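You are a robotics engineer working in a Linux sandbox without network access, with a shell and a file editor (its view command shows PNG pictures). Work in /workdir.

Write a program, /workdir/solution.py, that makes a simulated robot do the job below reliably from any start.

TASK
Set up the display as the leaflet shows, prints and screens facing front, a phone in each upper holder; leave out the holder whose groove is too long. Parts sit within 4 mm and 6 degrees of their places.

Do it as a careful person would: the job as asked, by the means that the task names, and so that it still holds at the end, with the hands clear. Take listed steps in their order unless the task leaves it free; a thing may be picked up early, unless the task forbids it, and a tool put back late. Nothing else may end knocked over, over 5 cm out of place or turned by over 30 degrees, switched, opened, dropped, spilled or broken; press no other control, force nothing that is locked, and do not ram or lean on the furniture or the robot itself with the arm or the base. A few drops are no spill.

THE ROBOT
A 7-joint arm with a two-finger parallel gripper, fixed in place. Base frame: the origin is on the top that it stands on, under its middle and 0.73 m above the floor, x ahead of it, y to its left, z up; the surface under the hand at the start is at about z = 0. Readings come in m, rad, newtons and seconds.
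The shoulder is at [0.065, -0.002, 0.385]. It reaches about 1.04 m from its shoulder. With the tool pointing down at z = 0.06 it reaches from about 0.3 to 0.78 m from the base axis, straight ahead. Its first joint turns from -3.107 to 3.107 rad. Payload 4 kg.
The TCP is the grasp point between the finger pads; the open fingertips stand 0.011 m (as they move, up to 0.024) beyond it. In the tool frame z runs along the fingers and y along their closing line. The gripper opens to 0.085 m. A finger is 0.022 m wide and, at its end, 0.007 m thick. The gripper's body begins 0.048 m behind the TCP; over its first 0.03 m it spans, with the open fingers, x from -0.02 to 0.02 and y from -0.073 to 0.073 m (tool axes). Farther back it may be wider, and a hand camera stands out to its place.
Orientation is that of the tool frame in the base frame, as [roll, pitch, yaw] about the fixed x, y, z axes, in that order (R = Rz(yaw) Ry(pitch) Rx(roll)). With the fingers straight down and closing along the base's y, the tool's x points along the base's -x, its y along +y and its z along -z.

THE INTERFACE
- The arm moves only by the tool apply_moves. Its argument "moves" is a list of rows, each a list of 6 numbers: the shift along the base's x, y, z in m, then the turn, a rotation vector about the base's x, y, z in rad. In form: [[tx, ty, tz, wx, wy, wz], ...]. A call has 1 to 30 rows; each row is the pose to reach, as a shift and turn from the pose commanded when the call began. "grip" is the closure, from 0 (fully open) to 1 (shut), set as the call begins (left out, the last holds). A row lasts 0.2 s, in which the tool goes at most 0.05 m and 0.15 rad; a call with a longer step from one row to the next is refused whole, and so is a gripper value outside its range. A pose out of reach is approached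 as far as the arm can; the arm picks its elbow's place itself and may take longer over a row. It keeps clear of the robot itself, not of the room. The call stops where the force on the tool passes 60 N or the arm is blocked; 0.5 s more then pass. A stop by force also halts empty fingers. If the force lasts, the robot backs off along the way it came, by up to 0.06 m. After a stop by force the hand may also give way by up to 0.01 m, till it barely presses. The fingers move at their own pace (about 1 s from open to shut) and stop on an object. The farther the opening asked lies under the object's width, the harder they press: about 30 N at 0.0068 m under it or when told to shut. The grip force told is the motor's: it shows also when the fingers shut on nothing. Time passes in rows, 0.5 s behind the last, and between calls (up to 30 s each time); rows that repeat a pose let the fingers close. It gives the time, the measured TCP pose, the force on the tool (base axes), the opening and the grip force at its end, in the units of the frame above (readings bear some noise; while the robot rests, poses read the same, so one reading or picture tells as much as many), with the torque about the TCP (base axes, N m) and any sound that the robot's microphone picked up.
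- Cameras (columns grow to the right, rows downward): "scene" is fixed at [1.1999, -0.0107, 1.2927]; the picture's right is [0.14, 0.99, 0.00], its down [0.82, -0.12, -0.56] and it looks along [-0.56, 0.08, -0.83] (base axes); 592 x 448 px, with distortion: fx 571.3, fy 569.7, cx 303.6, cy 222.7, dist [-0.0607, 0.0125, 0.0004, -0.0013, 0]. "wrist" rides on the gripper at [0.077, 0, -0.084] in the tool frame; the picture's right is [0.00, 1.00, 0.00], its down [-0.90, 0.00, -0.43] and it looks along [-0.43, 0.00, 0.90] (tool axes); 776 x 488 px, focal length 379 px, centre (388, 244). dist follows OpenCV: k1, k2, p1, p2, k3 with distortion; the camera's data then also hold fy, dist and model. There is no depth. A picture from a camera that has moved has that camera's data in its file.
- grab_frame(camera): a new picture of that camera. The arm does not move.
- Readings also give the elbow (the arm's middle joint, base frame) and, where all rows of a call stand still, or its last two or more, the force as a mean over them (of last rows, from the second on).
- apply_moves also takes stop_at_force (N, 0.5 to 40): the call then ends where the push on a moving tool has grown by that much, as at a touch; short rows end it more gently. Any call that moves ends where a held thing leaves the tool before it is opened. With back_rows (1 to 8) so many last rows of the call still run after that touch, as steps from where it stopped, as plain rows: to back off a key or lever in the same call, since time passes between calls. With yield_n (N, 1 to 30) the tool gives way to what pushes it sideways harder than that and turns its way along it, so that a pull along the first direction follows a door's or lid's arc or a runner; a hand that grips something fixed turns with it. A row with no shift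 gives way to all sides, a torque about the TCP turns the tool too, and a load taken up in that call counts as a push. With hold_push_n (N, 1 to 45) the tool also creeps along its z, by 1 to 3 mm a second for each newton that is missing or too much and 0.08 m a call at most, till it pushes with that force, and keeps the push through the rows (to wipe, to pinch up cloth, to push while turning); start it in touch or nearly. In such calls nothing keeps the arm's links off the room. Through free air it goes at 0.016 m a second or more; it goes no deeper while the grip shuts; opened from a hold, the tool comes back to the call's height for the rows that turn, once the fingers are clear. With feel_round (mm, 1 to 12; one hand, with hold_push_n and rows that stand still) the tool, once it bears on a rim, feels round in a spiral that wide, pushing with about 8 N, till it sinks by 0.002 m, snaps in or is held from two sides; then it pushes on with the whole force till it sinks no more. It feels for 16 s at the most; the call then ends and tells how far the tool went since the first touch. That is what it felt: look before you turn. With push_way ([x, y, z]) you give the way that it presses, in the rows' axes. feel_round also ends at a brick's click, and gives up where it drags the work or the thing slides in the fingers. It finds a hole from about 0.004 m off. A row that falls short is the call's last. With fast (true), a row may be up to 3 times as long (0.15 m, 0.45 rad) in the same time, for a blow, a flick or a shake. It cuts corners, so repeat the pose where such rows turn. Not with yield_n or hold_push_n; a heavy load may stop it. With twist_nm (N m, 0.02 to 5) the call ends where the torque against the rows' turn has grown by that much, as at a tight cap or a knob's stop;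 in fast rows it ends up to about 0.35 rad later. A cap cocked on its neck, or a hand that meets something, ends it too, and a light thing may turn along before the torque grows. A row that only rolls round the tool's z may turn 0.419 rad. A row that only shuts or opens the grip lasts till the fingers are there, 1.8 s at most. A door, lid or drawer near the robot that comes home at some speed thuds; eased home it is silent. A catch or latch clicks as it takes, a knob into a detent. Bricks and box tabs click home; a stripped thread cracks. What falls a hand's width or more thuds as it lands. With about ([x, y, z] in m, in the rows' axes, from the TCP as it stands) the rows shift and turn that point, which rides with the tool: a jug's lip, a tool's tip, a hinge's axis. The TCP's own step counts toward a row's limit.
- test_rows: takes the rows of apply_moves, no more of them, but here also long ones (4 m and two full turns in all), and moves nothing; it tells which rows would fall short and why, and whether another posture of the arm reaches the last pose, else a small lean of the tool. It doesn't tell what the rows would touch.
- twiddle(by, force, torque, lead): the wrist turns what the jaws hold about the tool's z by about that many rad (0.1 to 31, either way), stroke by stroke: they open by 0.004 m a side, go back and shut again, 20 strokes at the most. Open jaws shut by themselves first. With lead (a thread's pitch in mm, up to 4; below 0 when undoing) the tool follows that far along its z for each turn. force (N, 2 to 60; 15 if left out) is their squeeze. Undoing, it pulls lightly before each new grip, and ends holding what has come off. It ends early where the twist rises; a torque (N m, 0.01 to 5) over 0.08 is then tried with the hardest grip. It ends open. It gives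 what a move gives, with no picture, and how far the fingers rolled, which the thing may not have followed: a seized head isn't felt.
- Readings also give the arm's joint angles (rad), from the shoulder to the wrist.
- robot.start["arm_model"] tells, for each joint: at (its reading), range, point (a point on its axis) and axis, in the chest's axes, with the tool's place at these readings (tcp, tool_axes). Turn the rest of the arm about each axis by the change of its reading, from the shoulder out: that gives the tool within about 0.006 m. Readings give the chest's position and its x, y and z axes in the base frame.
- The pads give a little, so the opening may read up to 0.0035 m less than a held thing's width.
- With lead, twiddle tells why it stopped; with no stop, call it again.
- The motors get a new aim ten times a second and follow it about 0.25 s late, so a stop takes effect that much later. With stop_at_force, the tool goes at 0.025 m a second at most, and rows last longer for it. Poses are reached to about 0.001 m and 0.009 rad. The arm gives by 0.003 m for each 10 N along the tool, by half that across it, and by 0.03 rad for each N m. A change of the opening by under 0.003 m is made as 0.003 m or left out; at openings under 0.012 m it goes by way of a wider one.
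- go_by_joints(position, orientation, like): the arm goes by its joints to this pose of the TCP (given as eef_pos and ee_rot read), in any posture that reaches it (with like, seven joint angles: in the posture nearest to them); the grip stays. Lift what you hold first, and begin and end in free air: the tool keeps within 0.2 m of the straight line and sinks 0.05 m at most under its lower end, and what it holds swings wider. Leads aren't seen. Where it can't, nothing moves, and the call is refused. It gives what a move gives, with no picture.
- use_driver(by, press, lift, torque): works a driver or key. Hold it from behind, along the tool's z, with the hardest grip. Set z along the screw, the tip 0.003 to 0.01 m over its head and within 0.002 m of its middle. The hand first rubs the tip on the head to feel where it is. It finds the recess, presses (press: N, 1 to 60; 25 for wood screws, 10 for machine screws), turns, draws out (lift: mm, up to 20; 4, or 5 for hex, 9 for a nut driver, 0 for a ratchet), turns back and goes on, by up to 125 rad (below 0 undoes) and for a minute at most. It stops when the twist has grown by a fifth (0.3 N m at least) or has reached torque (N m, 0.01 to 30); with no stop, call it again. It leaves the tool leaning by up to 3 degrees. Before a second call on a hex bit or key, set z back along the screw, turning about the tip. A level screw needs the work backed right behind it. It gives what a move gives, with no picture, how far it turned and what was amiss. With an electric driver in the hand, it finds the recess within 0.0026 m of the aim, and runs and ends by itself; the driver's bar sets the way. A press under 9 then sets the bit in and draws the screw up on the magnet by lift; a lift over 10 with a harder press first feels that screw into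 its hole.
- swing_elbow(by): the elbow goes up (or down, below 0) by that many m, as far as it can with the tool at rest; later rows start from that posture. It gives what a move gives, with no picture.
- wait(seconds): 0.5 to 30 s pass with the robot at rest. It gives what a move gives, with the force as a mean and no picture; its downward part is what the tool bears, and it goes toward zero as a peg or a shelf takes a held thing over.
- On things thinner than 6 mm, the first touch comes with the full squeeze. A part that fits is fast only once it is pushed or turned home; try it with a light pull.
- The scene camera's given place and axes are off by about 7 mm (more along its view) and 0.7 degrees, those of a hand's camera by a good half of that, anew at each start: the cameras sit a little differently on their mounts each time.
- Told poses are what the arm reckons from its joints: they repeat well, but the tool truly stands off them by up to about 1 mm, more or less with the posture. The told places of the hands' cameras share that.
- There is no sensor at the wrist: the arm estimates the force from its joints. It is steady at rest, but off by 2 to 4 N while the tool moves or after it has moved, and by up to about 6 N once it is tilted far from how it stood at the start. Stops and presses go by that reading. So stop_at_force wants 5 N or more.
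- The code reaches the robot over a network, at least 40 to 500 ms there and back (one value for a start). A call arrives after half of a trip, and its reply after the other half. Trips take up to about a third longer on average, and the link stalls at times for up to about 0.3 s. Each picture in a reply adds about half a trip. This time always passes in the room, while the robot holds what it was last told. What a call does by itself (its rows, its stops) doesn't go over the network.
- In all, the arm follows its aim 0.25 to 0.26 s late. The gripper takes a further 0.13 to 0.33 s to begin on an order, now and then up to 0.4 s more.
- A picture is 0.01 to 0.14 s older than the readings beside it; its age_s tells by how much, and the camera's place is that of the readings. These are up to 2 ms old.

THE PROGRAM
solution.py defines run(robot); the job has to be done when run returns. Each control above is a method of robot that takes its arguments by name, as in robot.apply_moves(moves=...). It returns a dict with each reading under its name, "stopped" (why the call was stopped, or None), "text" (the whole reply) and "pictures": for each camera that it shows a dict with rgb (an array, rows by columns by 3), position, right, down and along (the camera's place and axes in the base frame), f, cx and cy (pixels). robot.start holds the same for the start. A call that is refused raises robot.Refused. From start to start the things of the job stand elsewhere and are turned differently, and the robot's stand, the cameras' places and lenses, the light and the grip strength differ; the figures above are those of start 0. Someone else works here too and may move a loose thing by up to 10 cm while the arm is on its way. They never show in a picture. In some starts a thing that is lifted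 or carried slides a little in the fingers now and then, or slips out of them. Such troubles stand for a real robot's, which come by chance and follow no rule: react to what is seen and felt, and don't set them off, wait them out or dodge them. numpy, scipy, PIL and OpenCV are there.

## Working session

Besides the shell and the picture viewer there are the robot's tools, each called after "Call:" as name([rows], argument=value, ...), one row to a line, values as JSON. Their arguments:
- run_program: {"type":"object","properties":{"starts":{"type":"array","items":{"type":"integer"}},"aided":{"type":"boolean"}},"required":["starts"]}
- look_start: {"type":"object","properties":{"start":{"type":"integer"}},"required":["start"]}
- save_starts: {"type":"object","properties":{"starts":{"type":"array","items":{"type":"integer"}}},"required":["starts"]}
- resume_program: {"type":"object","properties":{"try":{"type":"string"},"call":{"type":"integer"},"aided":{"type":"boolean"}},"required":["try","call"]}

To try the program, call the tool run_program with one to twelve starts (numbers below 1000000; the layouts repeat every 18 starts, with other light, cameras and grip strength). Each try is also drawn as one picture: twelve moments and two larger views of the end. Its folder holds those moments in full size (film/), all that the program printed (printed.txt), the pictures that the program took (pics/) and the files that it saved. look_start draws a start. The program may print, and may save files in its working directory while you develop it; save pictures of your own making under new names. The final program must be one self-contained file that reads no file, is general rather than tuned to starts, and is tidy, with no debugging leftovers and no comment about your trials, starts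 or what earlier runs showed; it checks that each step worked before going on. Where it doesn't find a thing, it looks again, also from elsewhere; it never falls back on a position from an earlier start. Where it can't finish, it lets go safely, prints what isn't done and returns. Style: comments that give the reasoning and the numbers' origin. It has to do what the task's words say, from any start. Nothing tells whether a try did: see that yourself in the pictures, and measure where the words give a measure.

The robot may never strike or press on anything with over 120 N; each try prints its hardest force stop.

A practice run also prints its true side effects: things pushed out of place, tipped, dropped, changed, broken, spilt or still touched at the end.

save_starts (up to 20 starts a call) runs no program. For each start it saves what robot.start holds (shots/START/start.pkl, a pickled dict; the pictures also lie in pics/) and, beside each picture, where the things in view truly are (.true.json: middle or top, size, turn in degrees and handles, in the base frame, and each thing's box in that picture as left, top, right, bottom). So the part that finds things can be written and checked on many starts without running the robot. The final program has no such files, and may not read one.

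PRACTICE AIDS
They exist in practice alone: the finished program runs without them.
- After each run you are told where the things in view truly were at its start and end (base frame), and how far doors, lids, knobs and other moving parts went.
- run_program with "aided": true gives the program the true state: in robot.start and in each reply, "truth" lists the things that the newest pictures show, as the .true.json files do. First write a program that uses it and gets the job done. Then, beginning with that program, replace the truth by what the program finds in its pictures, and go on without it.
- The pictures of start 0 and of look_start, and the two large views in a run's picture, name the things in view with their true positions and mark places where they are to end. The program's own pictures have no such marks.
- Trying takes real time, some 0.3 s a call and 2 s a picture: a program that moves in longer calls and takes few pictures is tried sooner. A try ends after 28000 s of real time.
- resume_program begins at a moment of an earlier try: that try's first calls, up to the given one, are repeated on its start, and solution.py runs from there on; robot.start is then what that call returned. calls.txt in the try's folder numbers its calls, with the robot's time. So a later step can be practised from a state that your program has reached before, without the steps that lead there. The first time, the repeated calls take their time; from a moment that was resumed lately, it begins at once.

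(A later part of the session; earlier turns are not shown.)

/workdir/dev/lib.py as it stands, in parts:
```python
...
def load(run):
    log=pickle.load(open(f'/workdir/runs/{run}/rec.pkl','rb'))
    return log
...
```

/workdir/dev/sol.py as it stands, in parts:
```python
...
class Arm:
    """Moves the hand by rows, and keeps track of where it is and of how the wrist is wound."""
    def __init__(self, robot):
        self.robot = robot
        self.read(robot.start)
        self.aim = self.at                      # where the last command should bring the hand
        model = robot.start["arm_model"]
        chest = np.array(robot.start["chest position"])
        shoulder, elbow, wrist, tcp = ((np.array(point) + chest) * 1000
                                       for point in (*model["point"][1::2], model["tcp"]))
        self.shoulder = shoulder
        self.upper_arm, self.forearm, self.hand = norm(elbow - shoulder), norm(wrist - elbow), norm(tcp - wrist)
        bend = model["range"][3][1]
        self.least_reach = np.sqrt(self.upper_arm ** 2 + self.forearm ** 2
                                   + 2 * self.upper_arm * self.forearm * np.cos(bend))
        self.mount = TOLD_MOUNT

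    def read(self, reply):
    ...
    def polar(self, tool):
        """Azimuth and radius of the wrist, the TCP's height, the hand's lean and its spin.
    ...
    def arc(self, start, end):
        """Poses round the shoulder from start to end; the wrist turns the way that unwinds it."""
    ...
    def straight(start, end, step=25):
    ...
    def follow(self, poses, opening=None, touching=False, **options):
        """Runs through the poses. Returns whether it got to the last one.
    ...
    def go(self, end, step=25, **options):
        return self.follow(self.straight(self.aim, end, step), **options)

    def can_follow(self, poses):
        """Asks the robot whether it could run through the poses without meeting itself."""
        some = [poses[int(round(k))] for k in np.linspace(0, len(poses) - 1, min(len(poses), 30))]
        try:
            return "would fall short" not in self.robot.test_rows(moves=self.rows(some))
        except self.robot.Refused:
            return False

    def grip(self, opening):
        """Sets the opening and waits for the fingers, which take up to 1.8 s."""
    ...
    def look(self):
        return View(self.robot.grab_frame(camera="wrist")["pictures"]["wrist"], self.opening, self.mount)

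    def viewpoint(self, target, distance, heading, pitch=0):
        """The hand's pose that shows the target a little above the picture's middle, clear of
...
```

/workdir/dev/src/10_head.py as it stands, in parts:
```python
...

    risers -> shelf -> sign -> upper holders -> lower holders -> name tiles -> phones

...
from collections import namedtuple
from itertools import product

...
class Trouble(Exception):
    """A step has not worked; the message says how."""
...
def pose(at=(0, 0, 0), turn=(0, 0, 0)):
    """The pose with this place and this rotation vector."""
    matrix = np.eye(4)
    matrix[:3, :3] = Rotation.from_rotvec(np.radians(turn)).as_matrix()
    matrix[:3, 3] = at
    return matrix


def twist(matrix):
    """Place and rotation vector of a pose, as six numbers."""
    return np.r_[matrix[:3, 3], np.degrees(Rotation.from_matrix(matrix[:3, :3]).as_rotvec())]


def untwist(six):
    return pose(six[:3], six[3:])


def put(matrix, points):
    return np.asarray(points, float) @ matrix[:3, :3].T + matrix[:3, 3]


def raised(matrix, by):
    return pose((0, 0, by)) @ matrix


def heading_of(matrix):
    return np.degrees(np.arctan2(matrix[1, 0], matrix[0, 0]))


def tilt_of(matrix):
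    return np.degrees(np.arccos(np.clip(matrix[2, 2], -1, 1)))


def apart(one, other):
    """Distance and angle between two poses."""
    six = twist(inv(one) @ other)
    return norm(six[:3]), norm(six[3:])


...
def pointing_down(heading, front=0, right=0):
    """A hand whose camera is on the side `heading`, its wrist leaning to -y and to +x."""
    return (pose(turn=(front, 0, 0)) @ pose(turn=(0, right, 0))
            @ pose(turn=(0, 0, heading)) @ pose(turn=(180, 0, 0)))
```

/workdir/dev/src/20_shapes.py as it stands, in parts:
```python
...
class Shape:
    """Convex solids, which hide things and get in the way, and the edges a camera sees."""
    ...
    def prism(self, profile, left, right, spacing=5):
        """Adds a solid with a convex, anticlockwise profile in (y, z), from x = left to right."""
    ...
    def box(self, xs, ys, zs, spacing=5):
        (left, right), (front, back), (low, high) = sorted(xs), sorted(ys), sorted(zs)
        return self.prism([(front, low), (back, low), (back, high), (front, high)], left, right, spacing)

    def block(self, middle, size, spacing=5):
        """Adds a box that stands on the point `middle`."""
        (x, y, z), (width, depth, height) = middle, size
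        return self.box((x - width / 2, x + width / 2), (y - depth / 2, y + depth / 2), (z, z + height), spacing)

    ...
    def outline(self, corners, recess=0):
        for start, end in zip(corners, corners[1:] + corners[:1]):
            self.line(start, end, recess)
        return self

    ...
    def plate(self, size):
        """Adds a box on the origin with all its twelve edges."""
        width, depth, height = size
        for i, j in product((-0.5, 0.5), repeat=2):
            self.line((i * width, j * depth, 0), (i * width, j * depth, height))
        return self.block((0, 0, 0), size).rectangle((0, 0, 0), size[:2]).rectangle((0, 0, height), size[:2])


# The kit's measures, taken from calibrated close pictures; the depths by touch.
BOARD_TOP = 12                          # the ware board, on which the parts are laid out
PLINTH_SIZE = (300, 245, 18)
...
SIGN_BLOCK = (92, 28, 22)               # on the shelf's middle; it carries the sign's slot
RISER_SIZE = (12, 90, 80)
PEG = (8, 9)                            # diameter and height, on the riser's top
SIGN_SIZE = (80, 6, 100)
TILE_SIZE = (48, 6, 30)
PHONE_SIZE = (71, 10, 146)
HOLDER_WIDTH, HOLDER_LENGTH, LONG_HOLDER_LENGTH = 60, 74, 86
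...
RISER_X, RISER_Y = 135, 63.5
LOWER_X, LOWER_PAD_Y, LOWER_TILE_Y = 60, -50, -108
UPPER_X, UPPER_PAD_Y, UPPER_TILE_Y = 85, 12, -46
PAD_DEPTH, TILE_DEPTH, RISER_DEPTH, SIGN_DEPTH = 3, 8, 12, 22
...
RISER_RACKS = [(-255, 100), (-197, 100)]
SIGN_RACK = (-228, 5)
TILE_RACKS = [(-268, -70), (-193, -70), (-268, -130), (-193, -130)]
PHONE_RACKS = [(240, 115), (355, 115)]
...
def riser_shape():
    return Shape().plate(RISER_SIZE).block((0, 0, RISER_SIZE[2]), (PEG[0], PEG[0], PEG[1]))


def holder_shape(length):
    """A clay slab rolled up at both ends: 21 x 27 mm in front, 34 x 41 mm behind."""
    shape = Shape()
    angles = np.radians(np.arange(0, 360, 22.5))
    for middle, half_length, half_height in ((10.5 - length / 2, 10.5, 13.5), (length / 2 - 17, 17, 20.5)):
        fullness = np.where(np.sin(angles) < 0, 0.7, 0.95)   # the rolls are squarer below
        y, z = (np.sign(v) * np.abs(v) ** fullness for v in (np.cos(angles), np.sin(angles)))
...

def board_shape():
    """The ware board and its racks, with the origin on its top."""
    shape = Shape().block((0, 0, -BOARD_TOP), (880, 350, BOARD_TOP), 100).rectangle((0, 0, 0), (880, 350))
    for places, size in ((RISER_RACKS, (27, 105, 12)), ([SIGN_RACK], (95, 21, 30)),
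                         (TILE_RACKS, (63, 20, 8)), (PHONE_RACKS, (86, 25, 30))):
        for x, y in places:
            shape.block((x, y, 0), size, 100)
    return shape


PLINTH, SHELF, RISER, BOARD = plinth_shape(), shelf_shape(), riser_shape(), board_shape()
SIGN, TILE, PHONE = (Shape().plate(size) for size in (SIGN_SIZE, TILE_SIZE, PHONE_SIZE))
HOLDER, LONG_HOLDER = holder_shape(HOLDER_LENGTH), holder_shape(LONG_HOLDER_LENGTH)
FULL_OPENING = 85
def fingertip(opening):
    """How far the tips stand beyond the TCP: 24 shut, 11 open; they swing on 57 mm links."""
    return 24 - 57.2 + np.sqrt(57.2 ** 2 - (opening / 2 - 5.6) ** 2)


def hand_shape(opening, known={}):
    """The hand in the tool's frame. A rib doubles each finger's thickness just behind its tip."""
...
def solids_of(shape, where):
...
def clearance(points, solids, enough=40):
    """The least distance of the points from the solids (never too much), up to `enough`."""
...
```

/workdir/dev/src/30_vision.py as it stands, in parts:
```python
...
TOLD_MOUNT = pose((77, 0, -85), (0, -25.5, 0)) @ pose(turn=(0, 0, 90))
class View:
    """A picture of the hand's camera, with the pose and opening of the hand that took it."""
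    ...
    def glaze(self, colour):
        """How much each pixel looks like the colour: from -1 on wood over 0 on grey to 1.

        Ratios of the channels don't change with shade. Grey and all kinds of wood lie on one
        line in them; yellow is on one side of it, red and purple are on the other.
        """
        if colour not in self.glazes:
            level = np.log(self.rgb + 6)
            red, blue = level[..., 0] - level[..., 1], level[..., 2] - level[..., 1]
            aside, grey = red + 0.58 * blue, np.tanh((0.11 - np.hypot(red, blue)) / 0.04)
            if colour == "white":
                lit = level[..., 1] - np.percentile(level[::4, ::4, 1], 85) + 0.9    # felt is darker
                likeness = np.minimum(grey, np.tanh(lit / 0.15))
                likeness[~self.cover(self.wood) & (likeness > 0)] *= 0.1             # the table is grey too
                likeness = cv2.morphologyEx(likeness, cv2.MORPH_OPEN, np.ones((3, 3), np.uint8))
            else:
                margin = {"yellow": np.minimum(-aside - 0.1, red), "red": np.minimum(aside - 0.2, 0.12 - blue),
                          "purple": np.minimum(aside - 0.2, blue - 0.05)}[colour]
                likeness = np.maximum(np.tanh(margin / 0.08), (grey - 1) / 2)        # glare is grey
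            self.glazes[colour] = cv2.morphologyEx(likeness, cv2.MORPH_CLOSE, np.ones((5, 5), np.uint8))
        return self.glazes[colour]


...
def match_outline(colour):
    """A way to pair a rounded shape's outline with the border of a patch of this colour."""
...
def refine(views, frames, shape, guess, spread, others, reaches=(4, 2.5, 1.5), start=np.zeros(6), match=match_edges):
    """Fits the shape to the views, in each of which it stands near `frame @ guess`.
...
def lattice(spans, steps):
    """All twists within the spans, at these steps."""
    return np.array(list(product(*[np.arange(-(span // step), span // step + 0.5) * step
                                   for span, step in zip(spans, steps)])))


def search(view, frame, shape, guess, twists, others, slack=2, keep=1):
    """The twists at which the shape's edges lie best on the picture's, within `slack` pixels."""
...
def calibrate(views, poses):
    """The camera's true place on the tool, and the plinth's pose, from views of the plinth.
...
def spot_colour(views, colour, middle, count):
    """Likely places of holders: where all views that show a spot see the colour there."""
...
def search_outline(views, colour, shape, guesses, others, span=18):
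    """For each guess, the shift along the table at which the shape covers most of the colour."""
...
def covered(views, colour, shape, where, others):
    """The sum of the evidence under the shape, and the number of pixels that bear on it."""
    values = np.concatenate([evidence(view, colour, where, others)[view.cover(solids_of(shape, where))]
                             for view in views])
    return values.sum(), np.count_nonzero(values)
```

```bash
cd /workdir/dev; python3 - <<'EOF'
s=open('src/20_shapes.py').read()
s=s.replace("RISER_SIZE = (12, 90, 80)\nPEG = (8, 9)  ","RISER_SIZE = (12, 90, 78)\nPEG = (8, 11) ")
s=s.replace('''    return Shape().plate(RISER_SIZE).block((0, 0, RISER_SIZE[2]), (PEG[0], PEG[0], PEG[1]))
''','''    return Shape().plate(RISER_SIZE).block((0, 0, RISER_SIZE[2]), (PEG[0], PEG[0], PEG[1]))


def phone_shape():
    """Its grey case has rounded edges; the dark screen's border shows best."""
    width, depth, height = PHONE_SIZE
    return Shape().plate(PHONE_SIZE).outline(
        [(x * (width / 2 - 3), -depth / 2, z) for x, z in ((-1, 3), (1, 3), (1, height - 3), (-1, height - 3))], 1)
''')
s=s.replace('''SIGN, TILE, PHONE = (Shape().plate(size) for size in (SIGN_SIZE, TILE_SIZE, PHONE_SIZE))''','''SIGN, TILE, PHONE = Shape().plate(SIGN_SIZE), Shape().plate(TILE_SIZE), phone_shape()''')
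s=s.replace('''def board_shape():''','''def room_shape():
    """From the plinth: the table, and a wedge that holds the leaflet behind the ware board."""
    return (Shape().block((0, 0, -BOARD_TOP - 50), (3000, 3000, 50), 1000)
            .prism([(155, -BOARD_TOP), (480, -BOARD_TOP), (480, 265), (350, 265)], -700, -50, 40))


def board_shape():''')
s=s.replace('''HOLDER, LONG_HOLDER =''','''ROOM = room_shape()
ROBOT = Shape().box((-150, 135), (-150, 150), (0, 100), 40).block((65, 0, 100), (110, 110, 350), 40)
HOLDER, LONG_HOLDER =''')
s=s.replace('SIGN_RACK = (-228, 5)','SIGN_RACK = (-227.5, 5)').replace('[(-268, -70), (-193, -70), (-268, -130), (-193, -130)]','[(-267.5, -70), (-192.5, -70), (-267.5, -130), (-192.5, -130)]')
open('src/20_shapes.py','w').write(s)
s=open('src/30_vision.py').read()
s=s.replace('np.minimum(-aside - 0.1, red)','np.minimum(-aside - 0.07, red + 0.03)').replace('np.tanh(margin / 0.08)','np.tanh(margin / 0.06)')
open('src/30_vision.py','w').write(s)
s=open('src/40_arm.py').read()
s=s.replace("self.mount = TOLD_MOUNT\n","self.mount, self.balance = TOLD_MOUNT, np.ones(3)\n")
s=s.replace('''        return View(self.robot.grab_frame(camera="wrist")["pictures"]["wrist"], self.opening, self.mount)''','''        picture = self.robot.grab_frame(camera="wrist")["pictures"]["wrist"]
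        return View(picture, self.opening, self.mount, self.balance)''')
s=s.replace('''    def can_follow(''','''    def home_in(self, end, **options):
        """Goes to the pose and trims what is left, as the joints stick by some 0.5 mm."""
        reached = self.follow(self.straight(self.aim, end, 8) + [end], touching=True, **options)
        for _ in range(4):
            miss = end[:3, 3] - self.at[:3, 3]
            if not reached or norm(miss[:2]) < 0.25:
                break
            reached = self.follow([pose(0.8 * miss) @ self.aim] * 2, touching=True)
        return reached

    def can_follow(''')
open('src/40_arm.py','w').write(s.rstrip()+'\n\n\n')
EOF
cat > src/50_parts.py <<'EOF'
# ------------------------------------------------------------------------ parts and grasps

Grasp = namedtuple("Grasp", "tool width cost")          # `tool` is in the part's frame
Step = namedtuple("Step", "part base place depth")      # `place` is in the base part's frame


def grasp_at(point, beyond, width, heading, front=0, right=0, cost=0):
    """Pads on the point and fingertips `beyond` it. An upright hand is the best."""
    tool = pose(point) @ pointing_down(heading, front, right) @ pose((0, 0, beyond - fingertip(width)))
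    return Grasp(tool, width, cost + (front ** 2 + right ** 2) / 300)


def plate_grasps(size, hold, offsets=(0,)):
    """Across x, `hold` below the top. Closing that way, the hand may lean away from the robot."""
    return [grasp_at((0, y, size[2] - hold), hold, size[0], heading, front, 0, abs(y) / 20 + (heading > 0))
            for y in offsets for heading in (-90, 90) for front in range(-24, 49, 6)]


def holder_grasps():
    """By the flat ends, at the middle or at either roll, or else over both rolls."""
    ends = [grasp_at((0, y, z), beyond, HOLDER_WIDTH, heading, front, 0, cost + (heading > 0) / 2)
            for y, z, beyond, cost in ((10, 18, 11, 0), (20, 20, 12, 0.3), (-26, 15, 6, 3), (-29, 15, 2, 5))
            for heading in (-90, 90) for front in range(-24, 49, 6)]
    # The line through both rolls' axes rises by 9 degrees.
    rolls = [grasp_at((0, 0, 17), 6 - abs(right) / 8, HOLDER_LENGTH, heading, front, right, 2)
             for heading in (0, 180) for front in (4, 9, 13) for right in range(-40, 41, 10)]
    return ends + rolls


def shelf_grasps():
    """By the sign's block, with the tips' corners 3 mm above the shelf."""
    return [grasp_at((x, 0, SHELF_SIZE[2] + 3 + 11 * abs(np.sin(np.radians(right)))), 0, SIGN_BLOCK[1],
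                     heading, 0, right, abs(x) / 10)
            for x in (0, -25, 25) for heading in (0, 180) for right in range(-40, 41, 5)]


GRASPS = {RISER: plate_grasps(RISER_SIZE, 14, (0, -15)), SIGN: plate_grasps(SIGN_SIZE, 14),
          TILE: plate_grasps(TILE_SIZE, 7), PHONE: plate_grasps(PHONE_SIZE, 16),
          HOLDER: holder_grasps(), SHELF: shelf_grasps()}


class Part:
    """A thing and where it is; if it rests on another part, it keeps its place on that."""

    def __init__(self, name, shape, where, base=None, colour=None):
        self.name, self.shape, self.colour = name, shape, colour
        self.base, self.place = base, where
        self.rounded = shape in (HOLDER, LONG_HOLDER)
        self.match = match_outline(colour) if self.rounded else match_edges

    @property
    def where(self):
        return self.base.where @ self.place if self.base else self.place

    @where.setter
    def where(self, where):
        self.place = inv(self.base.where) @ where if self.base else where


class Obstacles:
    """Parts as they stand now, to measure gaps to."""

    def __init__(self, parts):
        self.solids = [solid for part in parts for solid in solids_of(part.shape, part.where)]
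        self.points = np.concatenate([put(part.where, part.shape.skin) for part in parts])

    def gap(self, shape, where, enough=20):
        """How near the shape comes to any of them; corners count on both sides."""
        points = put(where, shape.skin)
        least = clearance(points, self.solids, enough)
        near = ((self.points > points.min(0) - least) & (self.points < points.max(0) + least)).all(1)
        return clearance(self.points[near], solids_of(shape, where), least) if near.any() else least


def backed_off(tool, by):
    return tool @ pose((0, 0, -by))


EOF
cat > src/60_job.py <<'EOF'
# -------------------------------------------------------------------------------- the job

APPROACH = 50           # the open hand's straight way to and from a part, along the fingers
SQUEEZE = 8             # an opening this far under a part's width gives the full 30 N
TOUCH = 8               # N; the force reading alone wanders by 4 N in a move
HOVER = 8               # a part is measured this far above its slot
PHONE_LEAN = 20


class Job:
    def __init__(self, robot):
        self.arm = Arm(robot)
        self.parts = [Part("robot", ROBOT, np.eye(4))]
        self.plinth = self.board = None
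        self.load = self.held = None            # the part in the fingers, and its pose in the tool

    def add(self, *arguments, **options):
        self.parts.append(Part(*arguments, **options))
        return self.parts[-1]

    def around(self, part=None):
        return Obstacles([other for other in self.parts if other not in (part, self.load)])

    # ---- moving

    def route(self, end, opening):
        """Poses up, round and down to `end`, as low as leaves 15 mm to everything."""
        arm, room, start = self.arm, self.around(), self.arm.aim
        bodies = [(hand_shape(opening), np.eye(4))] + ([(self.load.shape, self.held)] if self.load else [])

        def free(poses, margin):
            return all(arm.ease(tool) > 0 and all(room.gap(shape, tool @ at, margin + 1) > margin for shape, at in bodies)
                       for tool in poses)

        direct = arm.arc(start, end)
        if free([start] + direct, 15):
            return direct
        for height in np.arange(max(start[2, 3], end[2, 3]), 520, 25):
            up, over = (raised(tool, height - tool[2, 3]) for tool in (start, end))
            across = [up] + arm.arc(up, over)
            if free(across, 15):
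                return arm.straight(start, up) + across + [over] + arm.straight(over, end)
        raise Trouble("there is no free way for the hand")

    def travel(self, end, opening=None):
        poses = self.route(end, self.arm.opening if opening is None else max(opening, self.arm.opening))
        if not self.arm.follow(poses + [end], opening=opening):
            raise Trouble(f"the hand was held up on its way ({self.arm.stopped})")

    def look(self):
        view = self.arm.look()
        if self.board:
            view.wood = solids_of(BOARD, self.board.where)[:1]
        return view

    def look_at(self, target, distance, spin, pitch=10):
        """A picture of the target; at spin 0 the camera is on the side away from the robot."""
        outward = np.degrees(np.arctan2(*(target - self.arm.shoulder)[1::-1]))
        while self.arm.ease(tool := self.arm.viewpoint(target, distance, outward + spin, pitch)) < 15 and pitch > -30:
            distance, pitch = distance + 10, pitch - 5
        self.travel(tool, FULL_OPENING)
        return self.look()

    # ---- finding

    def fit(self, part, views, guess, spread=(4, 4, 0.5, 0.5, 0.5, 3), span=(6, 6, 0, 0, 0, 3)):
        """The standing part's pose near the guess, and the share of its edges that bear it out."""
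        others = self.around(part).solids
        if self.load and self.load is not part:
            others += solids_of(self.load.shape, views[0].tool @ self.held)
        start = np.zeros(6)
        if not part.rounded and any(span):
            start = search(views[0], guess, part.shape, np.eye(4), lattice(span, (1.5, 1.5, 4, 1, 1, 1.5)), others)[0]
        offset, share, count = refine(views, [guess] * len(views), part.shape, np.eye(4), spread, others,
                                      (8, 4, 2.5) if part.rounded else (4, 2.5, 1.5), start, part.match)
        note('fit', part.name, offset, share, count, items=[(part, guess @ untwist(offset))], views=views) #DBG
        return guess @ untwist(offset), share if count > 15 else 0

    def spot_plinth(self, view):
        """The plinth's pose as this view shows it, or None."""
        for guess in spot_deck(view, PLINTH_SIZE, LOWER_X, LOWER_PAD_Y):
            start = search(view, guess, PLINTH, np.eye(4), lattice((12, 12, 12, 0, 0, 4), (3, 3, 4, 1, 1, 1)), [], 3)[0]
            offset, share, count = refine([view], [guess], PLINTH, np.eye(4), (10, 10, 10, 1, 1, 3), [],
                                          (7, 4, 2.5, 1.5), start)
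            # Turned by half a circle the pads still fit, but only two thirds of all edges.
            if share > 0.8 and count > 250:
                return guess @ untwist(offset)
        return None

    def find_plinth(self):
        """Sweeps the table from above everything, then calibrates the camera on the plinth."""
        arm = self.arm
        arm.go(raised(arm.aim, max(350 - arm.aim[2, 3], 0)))
        for radius, azimuth in product((380, 560), (25, -15, 60, -55, 100)):
            where = self.spot_plinth(self.look_at(put(pose(turn=(0, 0, azimuth)), (radius, 0, 30)), 480, 0, 15))
            if where is not None:
                break
        else:
            raise Trouble("the plinth is not to be seen")
        self.plinth = self.add("plinth", PLINTH, pose((*where[:2, 3], BOARD_TOP), (0, 0, heading_of(where))))
        self.board = self.add("ware board", BOARD, pose((0, -20, 0)), self.plinth)
        self.add("table and leaflet", ROOM, np.eye(4), self.plinth)
        views, poses = [], []
        for spin, pitch, distance in ((-110, 10, 300), (0, 0, 270), (110, 10, 300), (55, 10, 330), (-55, 10, 330)):
            view = self.look_at(put(self.plinth.where, (0, -25, PLINTH_SIZE[2])), distance, spin, pitch)
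            if (where := self.spot_plinth(view)) is not None:
                views.append(view), poses.append(where)
            if len(views) == 3:
                break
        else:
            raise Trouble("the camera can't be calibrated on the plinth")
        arm.mount, self.plinth.where = calibrate(views, poses)
        # The bare ware board before the plinth is the colour chart: against grey it has
        # 12 % more red than green and 17 % less blue.
        strip = solids_of(Shape().block((0, -160, -1), (280, 50, 1), 100), self.plinth.where)
        wood = np.median(np.concatenate([view.rgb[view.cover(strip) & ~view.cover(view.fingers, 5)]
                                         for view in views]), axis=0)
        arm.balance = wood[1] / wood * (1.12, 1, 0.83)
        note('mount', twist(inv(TOLD_MOUNT) @ arm.mount), twist(self.plinth.where), arm.balance) #DBG

    def fit_holder(self, colour, views, guess, others, shapes):
        """The shape and pose, any way round near the guess, that cover the colour best."""
        results = []
        for shape in shapes:
            turned = [guess @ pose(turn=(0, 0, angle)) for angle in range(0, 360, 15)]
            best, second = search_outline(views, colour, shape, turned, others)[:2]
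            for where in (best, second, best @ pose(turn=(0, 0, 180))):
                offset, share, _ = refine(views, [where] * len(views), shape, np.eye(4), (10, 10, 0.3, 0.1, 0.1, 10),
                                          others, (8, 4, 2.5), match=match_outline(colour))
                total, pixels = covered(views, colour, shape, where @ untwist(offset), others)
                results.append((total, total / max(pixels, 1), share, shape, where @ untwist(offset)))
        _, fill, share, shape, where = max(results, key=lambda result: result[0])
        note('holder', colour, shape is HOLDER, fill, share, twist(inv(self.plinth.where) @ where), [int(r[0]) for r in results]) #DBG
        return (shape, where) if fill > 0.35 and share > 0.4 else None

    def survey(self):
        """Finds all the parts. Returns the leaflet's steps."""
        plinth, board = self.plinth, self.board
        risers = [self.add("riser", RISER, pose((x, y, 0)), board) for x, y in RISER_RACKS]
        sign = self.add("sign", SIGN, pose((*SIGN_RACK, 0)), board)
        tiles = [self.add("name tile", TILE, pose((x, y, 0)), board) for x, y in TILE_RACKS]
        phones = [self.add("phone", PHONE, pose((x, y, 0)), board) for x, y in PHONE_RACKS]

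        views = [self.look_at(put(plinth.where, (300, -70, 20)), 360, spin) for spin in (80, 0, -80)]
        holders = {}
        for colour in COLOURS:
            for guess in spot_colour(views, colour, plinth.where[:2, 3], 3):
                if found := self.fit_holder(colour, views, guess, self.around().solids, (HOLDER, LONG_HOLDER)):
                    part = self.add(f"{colour} holder", *found, colour=colour)
                    if part.shape is HOLDER:
                        holders[colour] = part

        view = self.look_at(put(plinth.where, (-330, -40, 20)), 400, 0)
        shelf = Part("shelf", SHELF, np.eye(4))
        fits = [self.fit(shelf, [view], guess @ pose(turn=(0, 0, turn)), (10, 10, 10, 10, 10, 5), (9, 9, 0, 0, 0, 4.5))
                for guess in spot_deck(view, SHELF_SIZE, UPPER_X, UPPER_PAD_Y, 3) for turn in (0,)]
        shelf.where = max(fits, key=lambda fit: fit[1])[0]
        self.parts.append(shelf)
        covers = [view.cover(solids_of(TILE, tile.where)) for tile in tiles]
        colours = max(permutations(COLOURS), key=lambda order: sum(view.glaze(colour)[cover].mean()
                                                                   for colour, cover in zip(order, covers)))
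        for tile, colour in zip(tiles, colours):
            tile.name, tile.colour = f"{colour} name tile", colour
        tiles = dict(zip(colours, tiles))
        note('tiles', colours) #DBG

        low, high = PLINTH_SIZE[2], SHELF_SIZE[2]
        foot = low - RISER_DEPTH
        steps = [Step(riser, plinth, pose((side * RISER_X, RISER_Y, foot)), RISER_DEPTH)
                 for riser, side in zip(risers[::-1], (1, -1))]
        steps += [Step(shelf, plinth, pose((0, RISER_Y, foot + RISER_SIZE[2])), PEG[1]),
                  Step(sign, shelf, pose((0, 0, high + SIGN_BLOCK[2] - SIGN_DEPTH)), SIGN_DEPTH)]
        places = [("yellow", shelf, -UPPER_X, UPPER_PAD_Y, UPPER_TILE_Y, high),
                  ("purple", shelf, UPPER_X, UPPER_PAD_Y, UPPER_TILE_Y, high),
                  ("white", plinth, -LOWER_X, LOWER_PAD_Y, LOWER_TILE_Y, low),
                  ("red", plinth, LOWER_X, LOWER_PAD_Y, LOWER_TILE_Y, low)]
        steps += [Step(holders[colour], base, pose((x, y, top - PAD_DEPTH)), PAD_DEPTH)
                  for colour, base, x, y, _, top in places]
        steps += [Step(tiles[colour], base, pose((x, y, top - TILE_DEPTH)), TILE_DEPTH)
                  for colour, base, x, _, y, top in places]
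        steps += [Step(phone, holders[colour], pose((0, -10, 6.5), (-PHONE_LEAN, 0, 0)), 22)
                  for phone, colour in zip(phones, ("yellow", "purple"))]
        return steps

    # ---- planning

    def strain(self, tool):
        """The cost of working at this pose, from the arm's reach and the wrist's twist."""
        ease = min(self.arm.ease(raised(tool, by)) for by in (0, 40, 80))
        spin = abs(self.arm.polar(tool)[5])
        return max(25 - ease, 0) / 8 + max(spin - 110, 0) / 20 if ease > 3 and spin < 172 else np.inf

    @staticmethod
    def tightness(room, tool, opening):
        """The cost of the hand's straight way to this pose and up from it, from the gaps left."""
        gap = 8
        for each in (tool, backed_off(tool, 20), backed_off(tool, APPROACH), raised(tool, 20), raised(tool, 50)):
            if (gap := room.gap(hand_shape(opening), each, gap)) < 1.5:
                return np.inf
        return (8 - gap) / 2

    def choose_grasp(self, part, start, end):
        """The cheapest grasp that takes the part from start to end, and its cost."""
        room, best = self.around(part), (None, np.inf)
        rough = [(grasp.cost + self.strain(start @ grasp.tool) + self.strain(end @ grasp.tool), grasp)
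                 for grasp in GRASPS[part.shape]]
        for cost, grasp in sorted(rough, key=lambda entry: entry[0]):
            for where, spare in ((end, 5), (start, 9)):
                if cost < best[1]:
                    cost += self.tightness(room, where @ grasp.tool, min(grasp.width + spare, FULL_OPENING))
            if cost < best[1]:
                best = grasp, cost
        return best

    # ---- handling

    def pick(self, part, goal):
        """Takes the part up in a grasp that also suits the goal."""
        arm = self.arm
        for _ in range(4):
            grasp, cost = self.choose_grasp(part, part.where, goal)
            if grasp is None:
                raise Trouble("no grasp suits both places")
            note('grasp', part.name, cost, twist(grasp.tool)[:3], heading_of(grasp.tool), 180 - tilt_of(grasp.tool)) #DBG
            self.travel(backed_off(part.where @ grasp.tool, APPROACH), min(grasp.width + 9, FULL_OPENING))
            where, share = self.fit(part, [self.look()], part.where)
            if share < 0.4:
                raise Trouble("it is not where it was")
            distance, angle = apart(part.where, where)
            part.where = where
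            if distance < 4 and angle < 4:
                break
        tool = part.where @ grasp.tool
        arm.go(backed_off(tool, APPROACH - 10))
        if not arm.go(tool, 4, stop_at_force=TOUCH):
            raise Trouble("the fingers met something on their way down")
        arm.grip(grasp.width - SQUEEZE)
        note('gripped', arm.opening, arm.force, twist(inv(tool) @ arm.at)) #DBG
        if not -4 < arm.opening - grasp.width < 2:
            raise Trouble("the fingers did not close on it")
        self.load, self.held = part, inv(grasp.tool)
        if not arm.go(raised(arm.aim, 40), 8):
            raise Trouble("it would not lift")
        return grasp

    def measure_load(self, view):
        """Fits the held part to the picture. It can slide and swing between the pads only."""
        part, others = self.load, self.around().solids
        start = np.zeros(6)
        if not part.rounded:
            start = search(view, view.tool, part.shape, self.held, lattice((3, 0, 2, 0, 3, 0), (1,) * 6), others)[0]
        offset, share, count = refine([view], [view.tool], part.shape, self.held, (3, 0.7, 2, 0.7, 3, 1.5), others,
                                      (8, 4, 2.5) if part.rounded else (4, 2.5, 1.5), start, part.match)
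        self.held = untwist(offset) @ self.held
        note('held', part.name, offset, share, count, items=[(part, view.tool @ self.held)], views=[view]) #DBG
        return share

    def insert(self, step):
        arm, part = self.arm, step.part
        deck = step.base.base if step.base.rounded else step.base
        self.travel(raised(step.base.where @ step.place @ inv(self.held), step.depth + HOVER))
        view = self.look()
        self.measure_load(view)
        deck.where = self.fit(deck, [view], deck.where, (1, 1, 0.7, 0.05, 0.05, 0.2), (0,) * 6)[0]
        target = step.base.where @ step.place @ inv(self.held)
        for dx, dy in [(0, 0), (0, .7), (0, -.7), (.7, 0), (-.7, 0), (.7, .7), (-.7, -.7), (.7, -.7), (-.7, .7)]:
            aim = pose(step.base.where[:3, :3] @ (dx, dy, 0)) @ target
            arm.home_in(raised(aim, step.depth + 2))
            note('over', twist(inv(step.base.where @ step.place) @ arm.at @ self.held), arm.force) #DBG
            arm.go(raised(arm.aim, -step.depth - 14), 1.5, touching=True, stop_at_force=TOUCH)
            note('down', twist(inv(step.base.where @ step.place) @ arm.at @ self.held), arm.force, bool(arm.stopped)) #DBG
            if arm.at[2, 3] - target[2, 3] < step.depth - 1.8:
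                break
        else:
            raise Trouble("it would not go into its place")
        part.base = step.base
        part.where = arm.at @ self.held
        self.load = None

    def do(self, step):
        arm, part = self.arm, step.part
        grasp = self.pick(part, step.base.where @ step.place)
        self.insert(step)
        arm.grip(min(grasp.width + 5, FULL_OPENING))
        arm.go(backed_off(arm.aim, APPROACH), 8)
        part.where = self.fit(part, [self.look()], part.where, (2, 2, 2, 2, 2, 2), (0,) * 6)[0]
        note('rests', part.name, twist(inv(step.place) @ part.place)) #DBG


COLOURS = ("yellow", "purple", "white", "red")


def run(robot):
    job = Job(robot)
    job.find_plinth()
    for step in job.survey():
        job.do(step)
EOF
sed -i 's/from itertools import product/from itertools import permutations, product/' src/10_head.py
cat > build.py <<'EOF'
import sys,glob,re
src=''.join(open(f).read() for f in sorted(glob.glob('/workdir/dev/src/*.py')))
dbg=src+'\n\n'+open('/workdir/dev/note.py').read()
open('/workdir/dev/sol.py','w').write(dbg)
if sys.argv[1:]:
    src=dbg
    for f in sys.argv[1:]: src+='\n\n'+open('/workdir/dev/'+f).read()
else:
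    src=''.join(l for l in src.splitlines(True) if '#DBG' not in l)
open('/workdir/solution.py','w').write(src.rstrip()+'\n')
EOF
cat > note.py <<'EOF'
NOTES=[]; SHOW=[None]; CALLS=[lambda:0]
def note(*a,items=None,views=None):
    def f(x):
        if isinstance(x,(float,np.floating)): return f'{x:.2f}'
        if isinstance(x,np.ndarray): return '['+' '.join(f'{v:.2f}' if abs(v)<10 else f'{v:.1f}' for v in x.ravel())+']'
        return str(x)
    NOTES.append(f'{CALLS[0]()} '+' '.join(f(x) for x in a))
    if SHOW[0]: SHOW[0](NOTES[-1],items,views)
EOF
cat > hook.py <<'EOF'
import pickle as _pickle, time as _time, traceback as _tb
class _Recorder:
    def __init__(s, robot):
        s._r=robot; s.start=robot.start; s.Refused=robot.Refused; s.log=[('start',{},s._slim(robot.start))]; s.truth={}
    def _slim(s,r):
        r=dict(r)
        if r.get('pictures'):
            r['pictures']={c:dict(p,rgb=cv2.imencode('.png',p['rgb'])[1]) for c,p in r['pictures'].items()}
        return r
    def __getattr__(s,name):
        def call(**kw):
            try: r=getattr(s._r,name)(**kw)
            except s.Refused as e:
                s.log.append((name,kw,{'refused':str(e)})); raise
            s.log.append((name,kw,s._slim(r))); return r
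        return call
_run=run
def run(robot):
    global RECORDER
    rec=RECORDER=_Recorder(robot); NOTES.clear(); CALLS[0]=lambda:len(rec.log)-1
    np.set_printoptions(suppress=True,precision=2,linewidth=200)
    try: _run(rec)
    except Exception: print(_tb.format_exc()[-500:])
    finally:
        _pickle.dump(rec.log,open('rec.pkl','wb')); open('notes.txt','w').write('\n'.join(NOTES)+'\n')
EOF
python3 build.py hook.py; python3 -c "import sol"
```

```text
(no output)
```

Call:
run_program(starts=[0])

```text
start 0: the program ran to its end; ended at 521 s after 293 calls; force stops 0; side effects: none; picture: runs/010_start0/film.png
truly, at the start (base frame, m): display riser middle [0.454, -0.013, 0.057], turned 135.0 degrees; display riser middle [0.413, 0.028, 0.057], turned 135.0 degrees; display shelf middle [0.605, -0.022, 0.029], turned -135.0 degrees; green sign middle [0.502, 0.074, 0.062], turned 135.0 degrees; dummy phone middle [0.093, 0.327, 0.085], turned 135.0 degrees; yellow phone holder middle [0.194, 0.385, 0.033], turned 45.0 degrees; yellow name tile middle [0.626, 0.141, 0.027], turned 135.0 degrees; dummy phone middle [0.012, 0.408, 0.085], turned 135.0 degrees; purple phone holder middle [0.208, 0.527, 0.033], turned 45.0 degrees; purple name tile middle [0.573, 0.194, 0.027], turned 135.0 degrees; white phone holder middle [0.272, 0.463, 0.033], turned 45.0 degrees; white name tile middle [0.583, 0.099, 0.027], turned 135.0 degrees; red phone holder middle [0.067, 0.513, 0.032], turned 45.0 degrees; red name tile middle [0.53, 0.152, 0.027], turned 135.0 degrees; long yellow phone holder middle [0.142, 0.588, 0.033], turned 45.0 degrees; display plinth middle [0.33, 0.224, 0.021], turned 135.0 degrees
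truly, at the end (base frame, m): display riser middle [0.381, 0.084, 0.061], turned 135.0 degrees; display riser middle [0.19, 0.275, 0.061], turned 135.0 degrees; display shelf middle [0.285, 0.18, 0.112], turned 135.0 degrees; green sign middle [0.165, 0.047, 0.003], turned 139.0 degrees; dummy phone middle [0.328, 0.1, 0.179], turned 135.0 degrees; yellow phone holder middle [0.338, 0.11, 0.125], turned 45.0 degrees; yellow name tile middle [0.378, 0.153, 0.114], turned 135.0 degrees; dummy phone middle [0.205, 0.22, 0.179], turned 136.0 degrees; purple phone holder middle [0.216, 0.231, 0.125], turned 46.0 degrees; purple name tile middle [0.257, 0.272, 0.114], turned 135.0 degrees; white phone holder middle [0.41, 0.219, 0.048], turned 45.0 degrees; white name tile middle [0.449, 0.258, 0.037], turned 134.0 degrees; red phone holder middle [0.324, 0.304, 0.047], turned 45.0 degrees; red name tile middle [0.364, 0.344, 0.037], turned 135.0 degrees; display plinth middle [0.33, 0.224, 0.021], turned 135.0 degrees; display ware board middle [0.344, 0.238, 0.021], turned 135.0 degrees
```

```bash
cd /workdir; cat runs/010_start0/notes.txt
```

```text
11 mount [4.81 0.34 -1.02 0.20 0.19 -0.20] [330.3 223.8 12.0 -0.00 -0.00 135.3] [0.96 1.00 1.09]
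17 holder yellow True 0.76 0.83 [210.1 -19.5 -0.45 0.02 -0.00 0.61] [11946, 11217, 11215, 9955, 10051, 9700]
17 holder yellow False 0.47 0.77 [388.8 -126.6 -0.34 0.02 0.00 -0.27] [7832, 7499, 7493, 9641, 8827, 8828]
17 holder yellow False 0.47 0.75 [388.8 -126.6 -0.34 0.02 0.00 -0.31] [7180, 7148, 6872, 9645, 8851, 6982]
17 holder purple True 0.70 0.94 [300.0 -129.8 -0.38 0.02 0.02 0.02] [11270, 10380, 10380, 8580, 7706, 7706]
17 holder white True 0.86 0.96 [209.5 -130.3 -0.04 -0.00 0.02 -0.30] [14528, 13017, 13017, 11967, 10755, 10755]
17 holder white True 0.27 0.42 [51.6 -51.4 -0.03 -0.00 -0.01 179.4] [2031, 2451, 2451, 871, 1290, 1290]
17 holder red True 0.85 0.77 [388.9 -19.9 -0.35 0.01 -0.01 0.12] [14478, 13900, 13900, 11663, 11778, 11776]
20 fit shelf [0.15 1.49 -1.03 -0.37 -0.28 1.30] 0.98 578
20 fit shelf [2.76 7.95 -1.35 0.49 0.66 1.28] 0.42 578
20 fit shelf [-1.59 6.88 1.22 1.07 1.16 -4.29] 0.21 577
20 tiles ('white', 'red', 'yellow', 'purple')
20 grasp riser 0.12 [0.00 -1.05 73.9] -90.00 6.00
22 fit riser [0.60 1.64 -0.37 0.06 -0.08 0.01] 0.87 115
26 gripped 12.00 [-1.60 1.90 0.60] [0.52 0.07 -0.27 -0.04 -0.42 0.03]
29 held riser [0.09 0.20 -0.51 0.32 -0.20 -0.11] 0.83 115
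29 fit plinth [0.26 -0.60 -0.16 -0.01 -0.00 -0.01] 0.92 78
34 over [-0.22 0.63 14.0 -0.00 0.11 0.00] [-0.70 0.20 -0.10]
35 down [0.13 -0.50 -0.68 0.11 0.05 -0.01] [-0.20 0.40 2.00] True
39 fit riser [-0.26 1.01 -0.65 0.53 -0.10 0.21] 0.98 112
39 rests riser [-0.13 0.51 -1.32 0.64 -0.05 0.21]
39 grasp riser 0.00 [0.00 0.00 74.0] -90.00 0.00
42 fit riser [0.40 2.66 -0.16 0.16 -0.11 -0.15] 0.94 116
46 gripped 12.00 [-2.80 0.90 0.90] [0.25 0.44 -0.33 -0.02 0.16 0.09]
49 held riser [0.16 0.20 0.25 0.35 -0.35 -0.13] 0.89 115
49 fit plinth [0.12 1.24 0.38 0.00 -0.00 0.04] 0.91 87
54 over [-0.16 0.68 14.2 0.07 -0.03 -0.20] [-0.10 1.40 -0.70]
55 down [0.34 0.54 -1.55 0.13 -0.03 -0.20] [-0.70 1.10 1.50] True
59 fit riser [0.36 -0.35 0.28 0.00 -0.64 0.12] 0.97 115
59 rests riser [0.69 0.20 -1.28 0.13 -0.67 -0.08]
59 grasp shelf 0.00 [-0.00 -0.00 38.4] 180.00 0.00
61 fit shelf [0.45 0.34 1.22 0.40 0.27 -0.06] 0.97 375
65 gripped 27.90 [-0.90 1.60 0.50] [0.01 0.07 -0.33 0.12 0.12 0.27]
69 held shelf [0.38 0.18 -0.17 0.02 -0.03 -0.16] 0.85 271
69 fit plinth [0.34 -0.37 0.18 -0.00 -0.01 -0.13] 1.00 226
74 over [0.73 1.02 12.8 0.13 -0.25 0.06] [-2.10 1.50 -3.20]
75 down [-0.06 1.09 -0.50 0.13 -0.02 0.01] [-1.50 1.10 -3.00] True
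79 fit shelf [0.22 -0.16 -0.32 -0.23 0.07 0.06] 0.91 367
79 rests shelf [0.16 0.93 -0.82 -0.10 0.05 0.06]
79 grasp sign 0.00 [-0.00 -0.00 84.5] -90.00 0.00
81 fit sign [-1.19 2.03 -0.76 0.42 0.01 0.52] 0.92 110
85 gripped 80.00 [-0.60 0.50 0.50] [0.34 -0.24 -0.49 -0.20 0.18 0.09]
88 held sign [-3.30 0.21 2.36 0.33 -4.29 0.28] 0.65 156
88 fit shelf [-0.29 -0.45 -0.22 0.02 -0.02 0.07] 0.90 518
92 over [-0.17 0.07 24.1 0.08 0.25 -0.18] [-1.10 1.00 -0.90]
93 down [-0.21 -0.04 19.2 0.14 0.13 -0.18] [-1.10 2.60 0.80] True
97 fit sign [0.24 0.24 -1.24 -0.34 0.04 0.45] 0.57 126
97 rests sign [0.03 0.20 18.0 -0.21 0.17 0.28]
97 grasp yellow holder 3.10 [-0.00 -0.60 25.6] 180.00 4.00
100 fit yellow holder [0.84 0.79 -1.46 0.65 0.97 -0.54] 0.86 126
104 gripped 74.00 [-1.10 -0.20 0.00] [0.13 -0.14 0.05 0.16 0.11 0.05]
108 held yellow holder [-0.08 -0.48 -1.16 -0.37 -0.61 -1.04] 0.55 216
108 fit shelf [0.37 1.13 0.07 0.00 0.00 0.13] 0.82 160
113 over [-0.17 0.42 4.79 -0.07 -0.19 0.19] [-1.60 0.20 0.20]
114 down [-0.63 -0.18 -1.21 0.16 0.21 0.01] [-1.70 1.60 0.80] True
118 fit yellow holder [-0.90 0.81 0.16 0.79 0.30 -0.15] 0.70 122
118 rests yellow holder [-1.53 0.63 -1.04 0.95 0.52 -0.14]
118 grasp purple holder 2.55 [0.00 20.0 26.5] -90.00 0.00
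121 fit purple holder [-0.56 0.83 -1.44 -0.07 0.21 0.00] 0.97 151
125 gripped 59.50 [0.90 1.70 1.70] [-0.03 0.13 -0.01 0.02 -0.17 0.03]
129 held purple holder [0.84 0.16 -2.71 0.35 -1.32 0.12] 0.61 187
129 fit shelf [-0.30 -0.32 0.02 0.01 0.00 -0.18] 0.46 187
134 over [0.40 -0.54 5.01 -0.21 -0.06 0.17] [1.10 1.00 -0.50]
135 down [0.28 -0.32 0.71 -0.21 -0.18 0.29] [-2.00 -0.60 0.90] True
139 fit purple holder [-0.07 -0.98 -1.59 -0.80 0.41 0.46] 0.89 152
139 rests purple holder [0.21 -1.31 -0.87 -1.01 0.23 0.74]
139 grasp white holder 1.37 [0.00 10.0 25.5] -90.00 0.00
142 fit white holder [-0.20 1.96 -1.32 -0.40 0.22 0.30] 0.93 151
146 gripped 59.50 [0.30 1.30 -0.30] [-0.00 0.65 -0.20 0.09 0.05 0.25]
149 held white holder [-0.40 -0.26 -0.53 -0.08 -0.72 -0.18] 0.64 160
149 fit plinth [-1.09 0.18 0.18 0.01 -0.00 0.07] 0.89 196
154 over [0.22 -0.69 4.45 -0.20 -0.00 0.08] [-1.50 0.90 -1.20]
155 down [0.33 -0.69 -1.45 -0.20 0.06 0.08] [-1.40 1.10 0.60] True
159 fit white holder [-0.14 -0.31 -1.82 -0.32 -0.17 0.19] 0.91 132
159 rests white holder [0.19 -1.01 -3.26 -0.52 -0.11 0.27]
159 grasp red holder 1.37 [0.00 10.0 25.5] -90.00 0.00
162 fit red holder [0.87 1.25 -2.13 0.11 0.40 -0.12] 0.90 151
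166 gripped 59.20 [-0.60 0.40 0.10] [0.20 0.05 0.26 0.07 -0.05 -0.05]
169 held red holder [1.25 0.52 -2.58 -0.28 -3.09 -0.28] 0.58 160
169 fit plinth [0.03 -0.89 -0.22 0.00 0.00 0.04] 0.96 184
170 over [0.10 0.16 4.69 0.22 -0.19 0.16] [-0.10 -1.20 -1.90]
171 down [0.50 -0.27 0.60 0.22 -0.08 0.27] [-0.60 0.90 2.20] True
175 fit red holder [0.74 -1.11 -2.34 -0.87 -1.30 -0.96] 0.74 151
175 rests red holder [1.24 -1.37 -1.74 -0.65 -1.38 -0.69]
175 grasp yellow name tile 0.00 [0.00 0.00 37.0] -90.00 0.00
177 fit yellow name tile [-1.00 2.49 -0.20 0.01 -0.01 -0.08] 0.97 58
181 gripped 48.00 [-0.90 -0.40 1.70] [0.57 -0.63 -0.13 0.08 -0.04 0.17]
184 held yellow name tile [-0.70 0.10 1.23 0.18 0.46 -0.09] 0.77 84
184 fit shelf [0.33 -0.15 0.66 0.00 0.02 -0.07] 0.85 108
189 over [0.02 0.35 9.82 -0.11 0.21 0.35] [1.20 1.10 0.30]
190 down [0.45 0.00 -2.18 -0.11 0.09 0.35] [-1.00 0.60 0.40] True
194 fit yellow name tile [-0.15 0.19 0.53 1.33 0.12 -0.06] 0.98 59
194 rests yellow name tile [0.31 0.19 -1.64 1.22 0.21 0.28]
194 grasp purple name tile 0.00 [0.00 0.00 37.0] -90.00 0.00
196 fit purple name tile [-1.31 1.65 -0.06 -0.08 0.03 0.11] 0.91 58
200 gripped 48.00 [-1.30 1.30 1.20] [-0.05 -0.16 0.32 -0.01 -0.07 -0.04]
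204 held purple name tile [-1.31 0.01 1.33 -0.37 0.78 -0.31] 0.88 84
204 fit shelf [0.22 -1.09 -0.74 0.01 -0.01 0.26] 0.96 147
209 over [-0.65 -0.35 9.99 -0.44 -0.04 -0.32] [-1.00 1.30 0.30]
210 down [-0.56 0.01 5.59 -0.44 -0.27 -0.10] [-2.20 0.50 0.40] True
214 fit purple name tile [0.51 0.54 -1.54 0.05 -0.84 -0.43] 0.50 68
214 rests purple name tile [-0.05 0.54 4.05 -0.39 -1.11 -0.53]
214 grasp white name tile 0.00 [0.00 0.00 37.0] -90.00 0.00
217 fit white name tile [-0.65 2.19 -0.15 0.13 0.02 -0.10] 1.00 58
221 gripped 48.00 [-0.80 0.70 0.60] [0.66 0.09 0.02 -0.20 -0.26 -0.48]
224 held white name tile [-1.99 0.07 1.39 0.08 0.90 0.30] 0.93 86
224 fit plinth [-0.49 0.80 0.36 -0.00 -0.00 -0.00] 0.92 152
225 over [-0.24 -0.10 9.97 -0.22 0.31 -0.03] [-1.70 0.70 0.80]
226 down [-0.13 -0.24 5.57 -0.22 0.14 -0.03] [-1.00 0.80 0.00] True
230 fit white name tile [-0.17 1.05 -1.23 0.47 -0.24 0.15] 0.63 62
230 rests white name tile [-0.30 0.80 4.33 0.25 -0.10 0.12]
230 grasp red name tile 2.13 [0.00 0.00 37.0] -90.00 0.00
232 fit red name tile [-0.30 0.80 0.02 -0.04 0.03 0.06] 0.88 58
236 gripped 48.00 [-2.00 1.60 -0.10] [-0.08 -0.01 0.16 -0.07 -0.15 -0.32]
239 held red name tile [-1.25 0.11 1.79 -0.04 0.31 0.15] 0.93 84
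239 fit plinth [-0.09 -0.90 -0.23 0.01 0.01 0.07] 0.92 118
244 over [-0.66 -0.39 9.87 -0.33 0.07 -0.08] [-1.70 0.20 0.60]
245 down [-0.03 -1.04 6.37 -0.33 0.07 -0.08] [-1.80 1.10 0.50] True
250 over [0.49 1.63 9.39 0.47 -0.05 -0.08] [-1.80 1.00 -0.50]
251 down [0.48 1.06 -1.61 0.47 -0.05 -0.08] [-1.20 1.10 0.80] True
255 fit red name tile [-0.39 -0.11 0.41 0.15 0.63 0.41] 0.95 57
255 rests red name tile [0.10 0.94 -1.20 0.62 0.59 0.33]
255 grasp phone 0.74 [-0.00 0.09 129.6] -90.00 12.00
257 fit phone [1.75 -0.59 -0.41 0.15 -0.07 -0.03] 0.58 186
261 gripped 71.20 [-0.50 0.20 1.00] [0.41 0.10 0.43 0.26 0.25 -0.21]
265 held phone [-2.01 0.05 1.91 -0.28 1.19 0.57] 0.61 210
265 fit shelf [1.93 1.32 -0.11 0.01 -0.01 -0.05] 0.85 275
270 over [-0.18 -8.69 22.7 -0.18 0.20 -0.09] [-0.80 1.70 -1.10]
271 down [-0.81 -1.09 -0.38 -0.29 0.14 -0.10] [-0.40 0.10 0.40] True
275 fit phone [0.68 1.93 -2.21 -0.19 -0.85 -0.05] 0.73 210
275 rests phone [-0.13 0.83 -2.60 -0.48 -0.71 -0.15]
275 grasp phone 1.08 [-0.00 0.14 129.6] -90.00 18.00
278 fit phone [1.62 -1.59 -0.63 0.17 -0.16 -0.51] 0.56 186
282 gripped 70.90 [-3.10 1.20 1.00] [0.30 0.21 0.44 0.26 -0.21 -0.02]
286 held phone [-2.29 -0.02 1.40 -0.45 1.68 -0.33] 0.73 210
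286 fit shelf [-0.58 -1.29 -0.04 0.00 -0.00 -0.06] 0.88 291
288 over [0.06 -8.73 22.7 -0.02 -0.07 0.17] [-1.70 2.20 -1.90]
289 down [0.30 -0.39 -0.41 -0.14 -0.07 0.17] [-1.30 -0.80 1.20] True
293 fit phone [0.41 0.96 -0.61 -0.44 -0.32 -0.06] 0.90 210
293 rests phone [0.71 0.57 -1.02 -0.58 -0.39 0.11]
```

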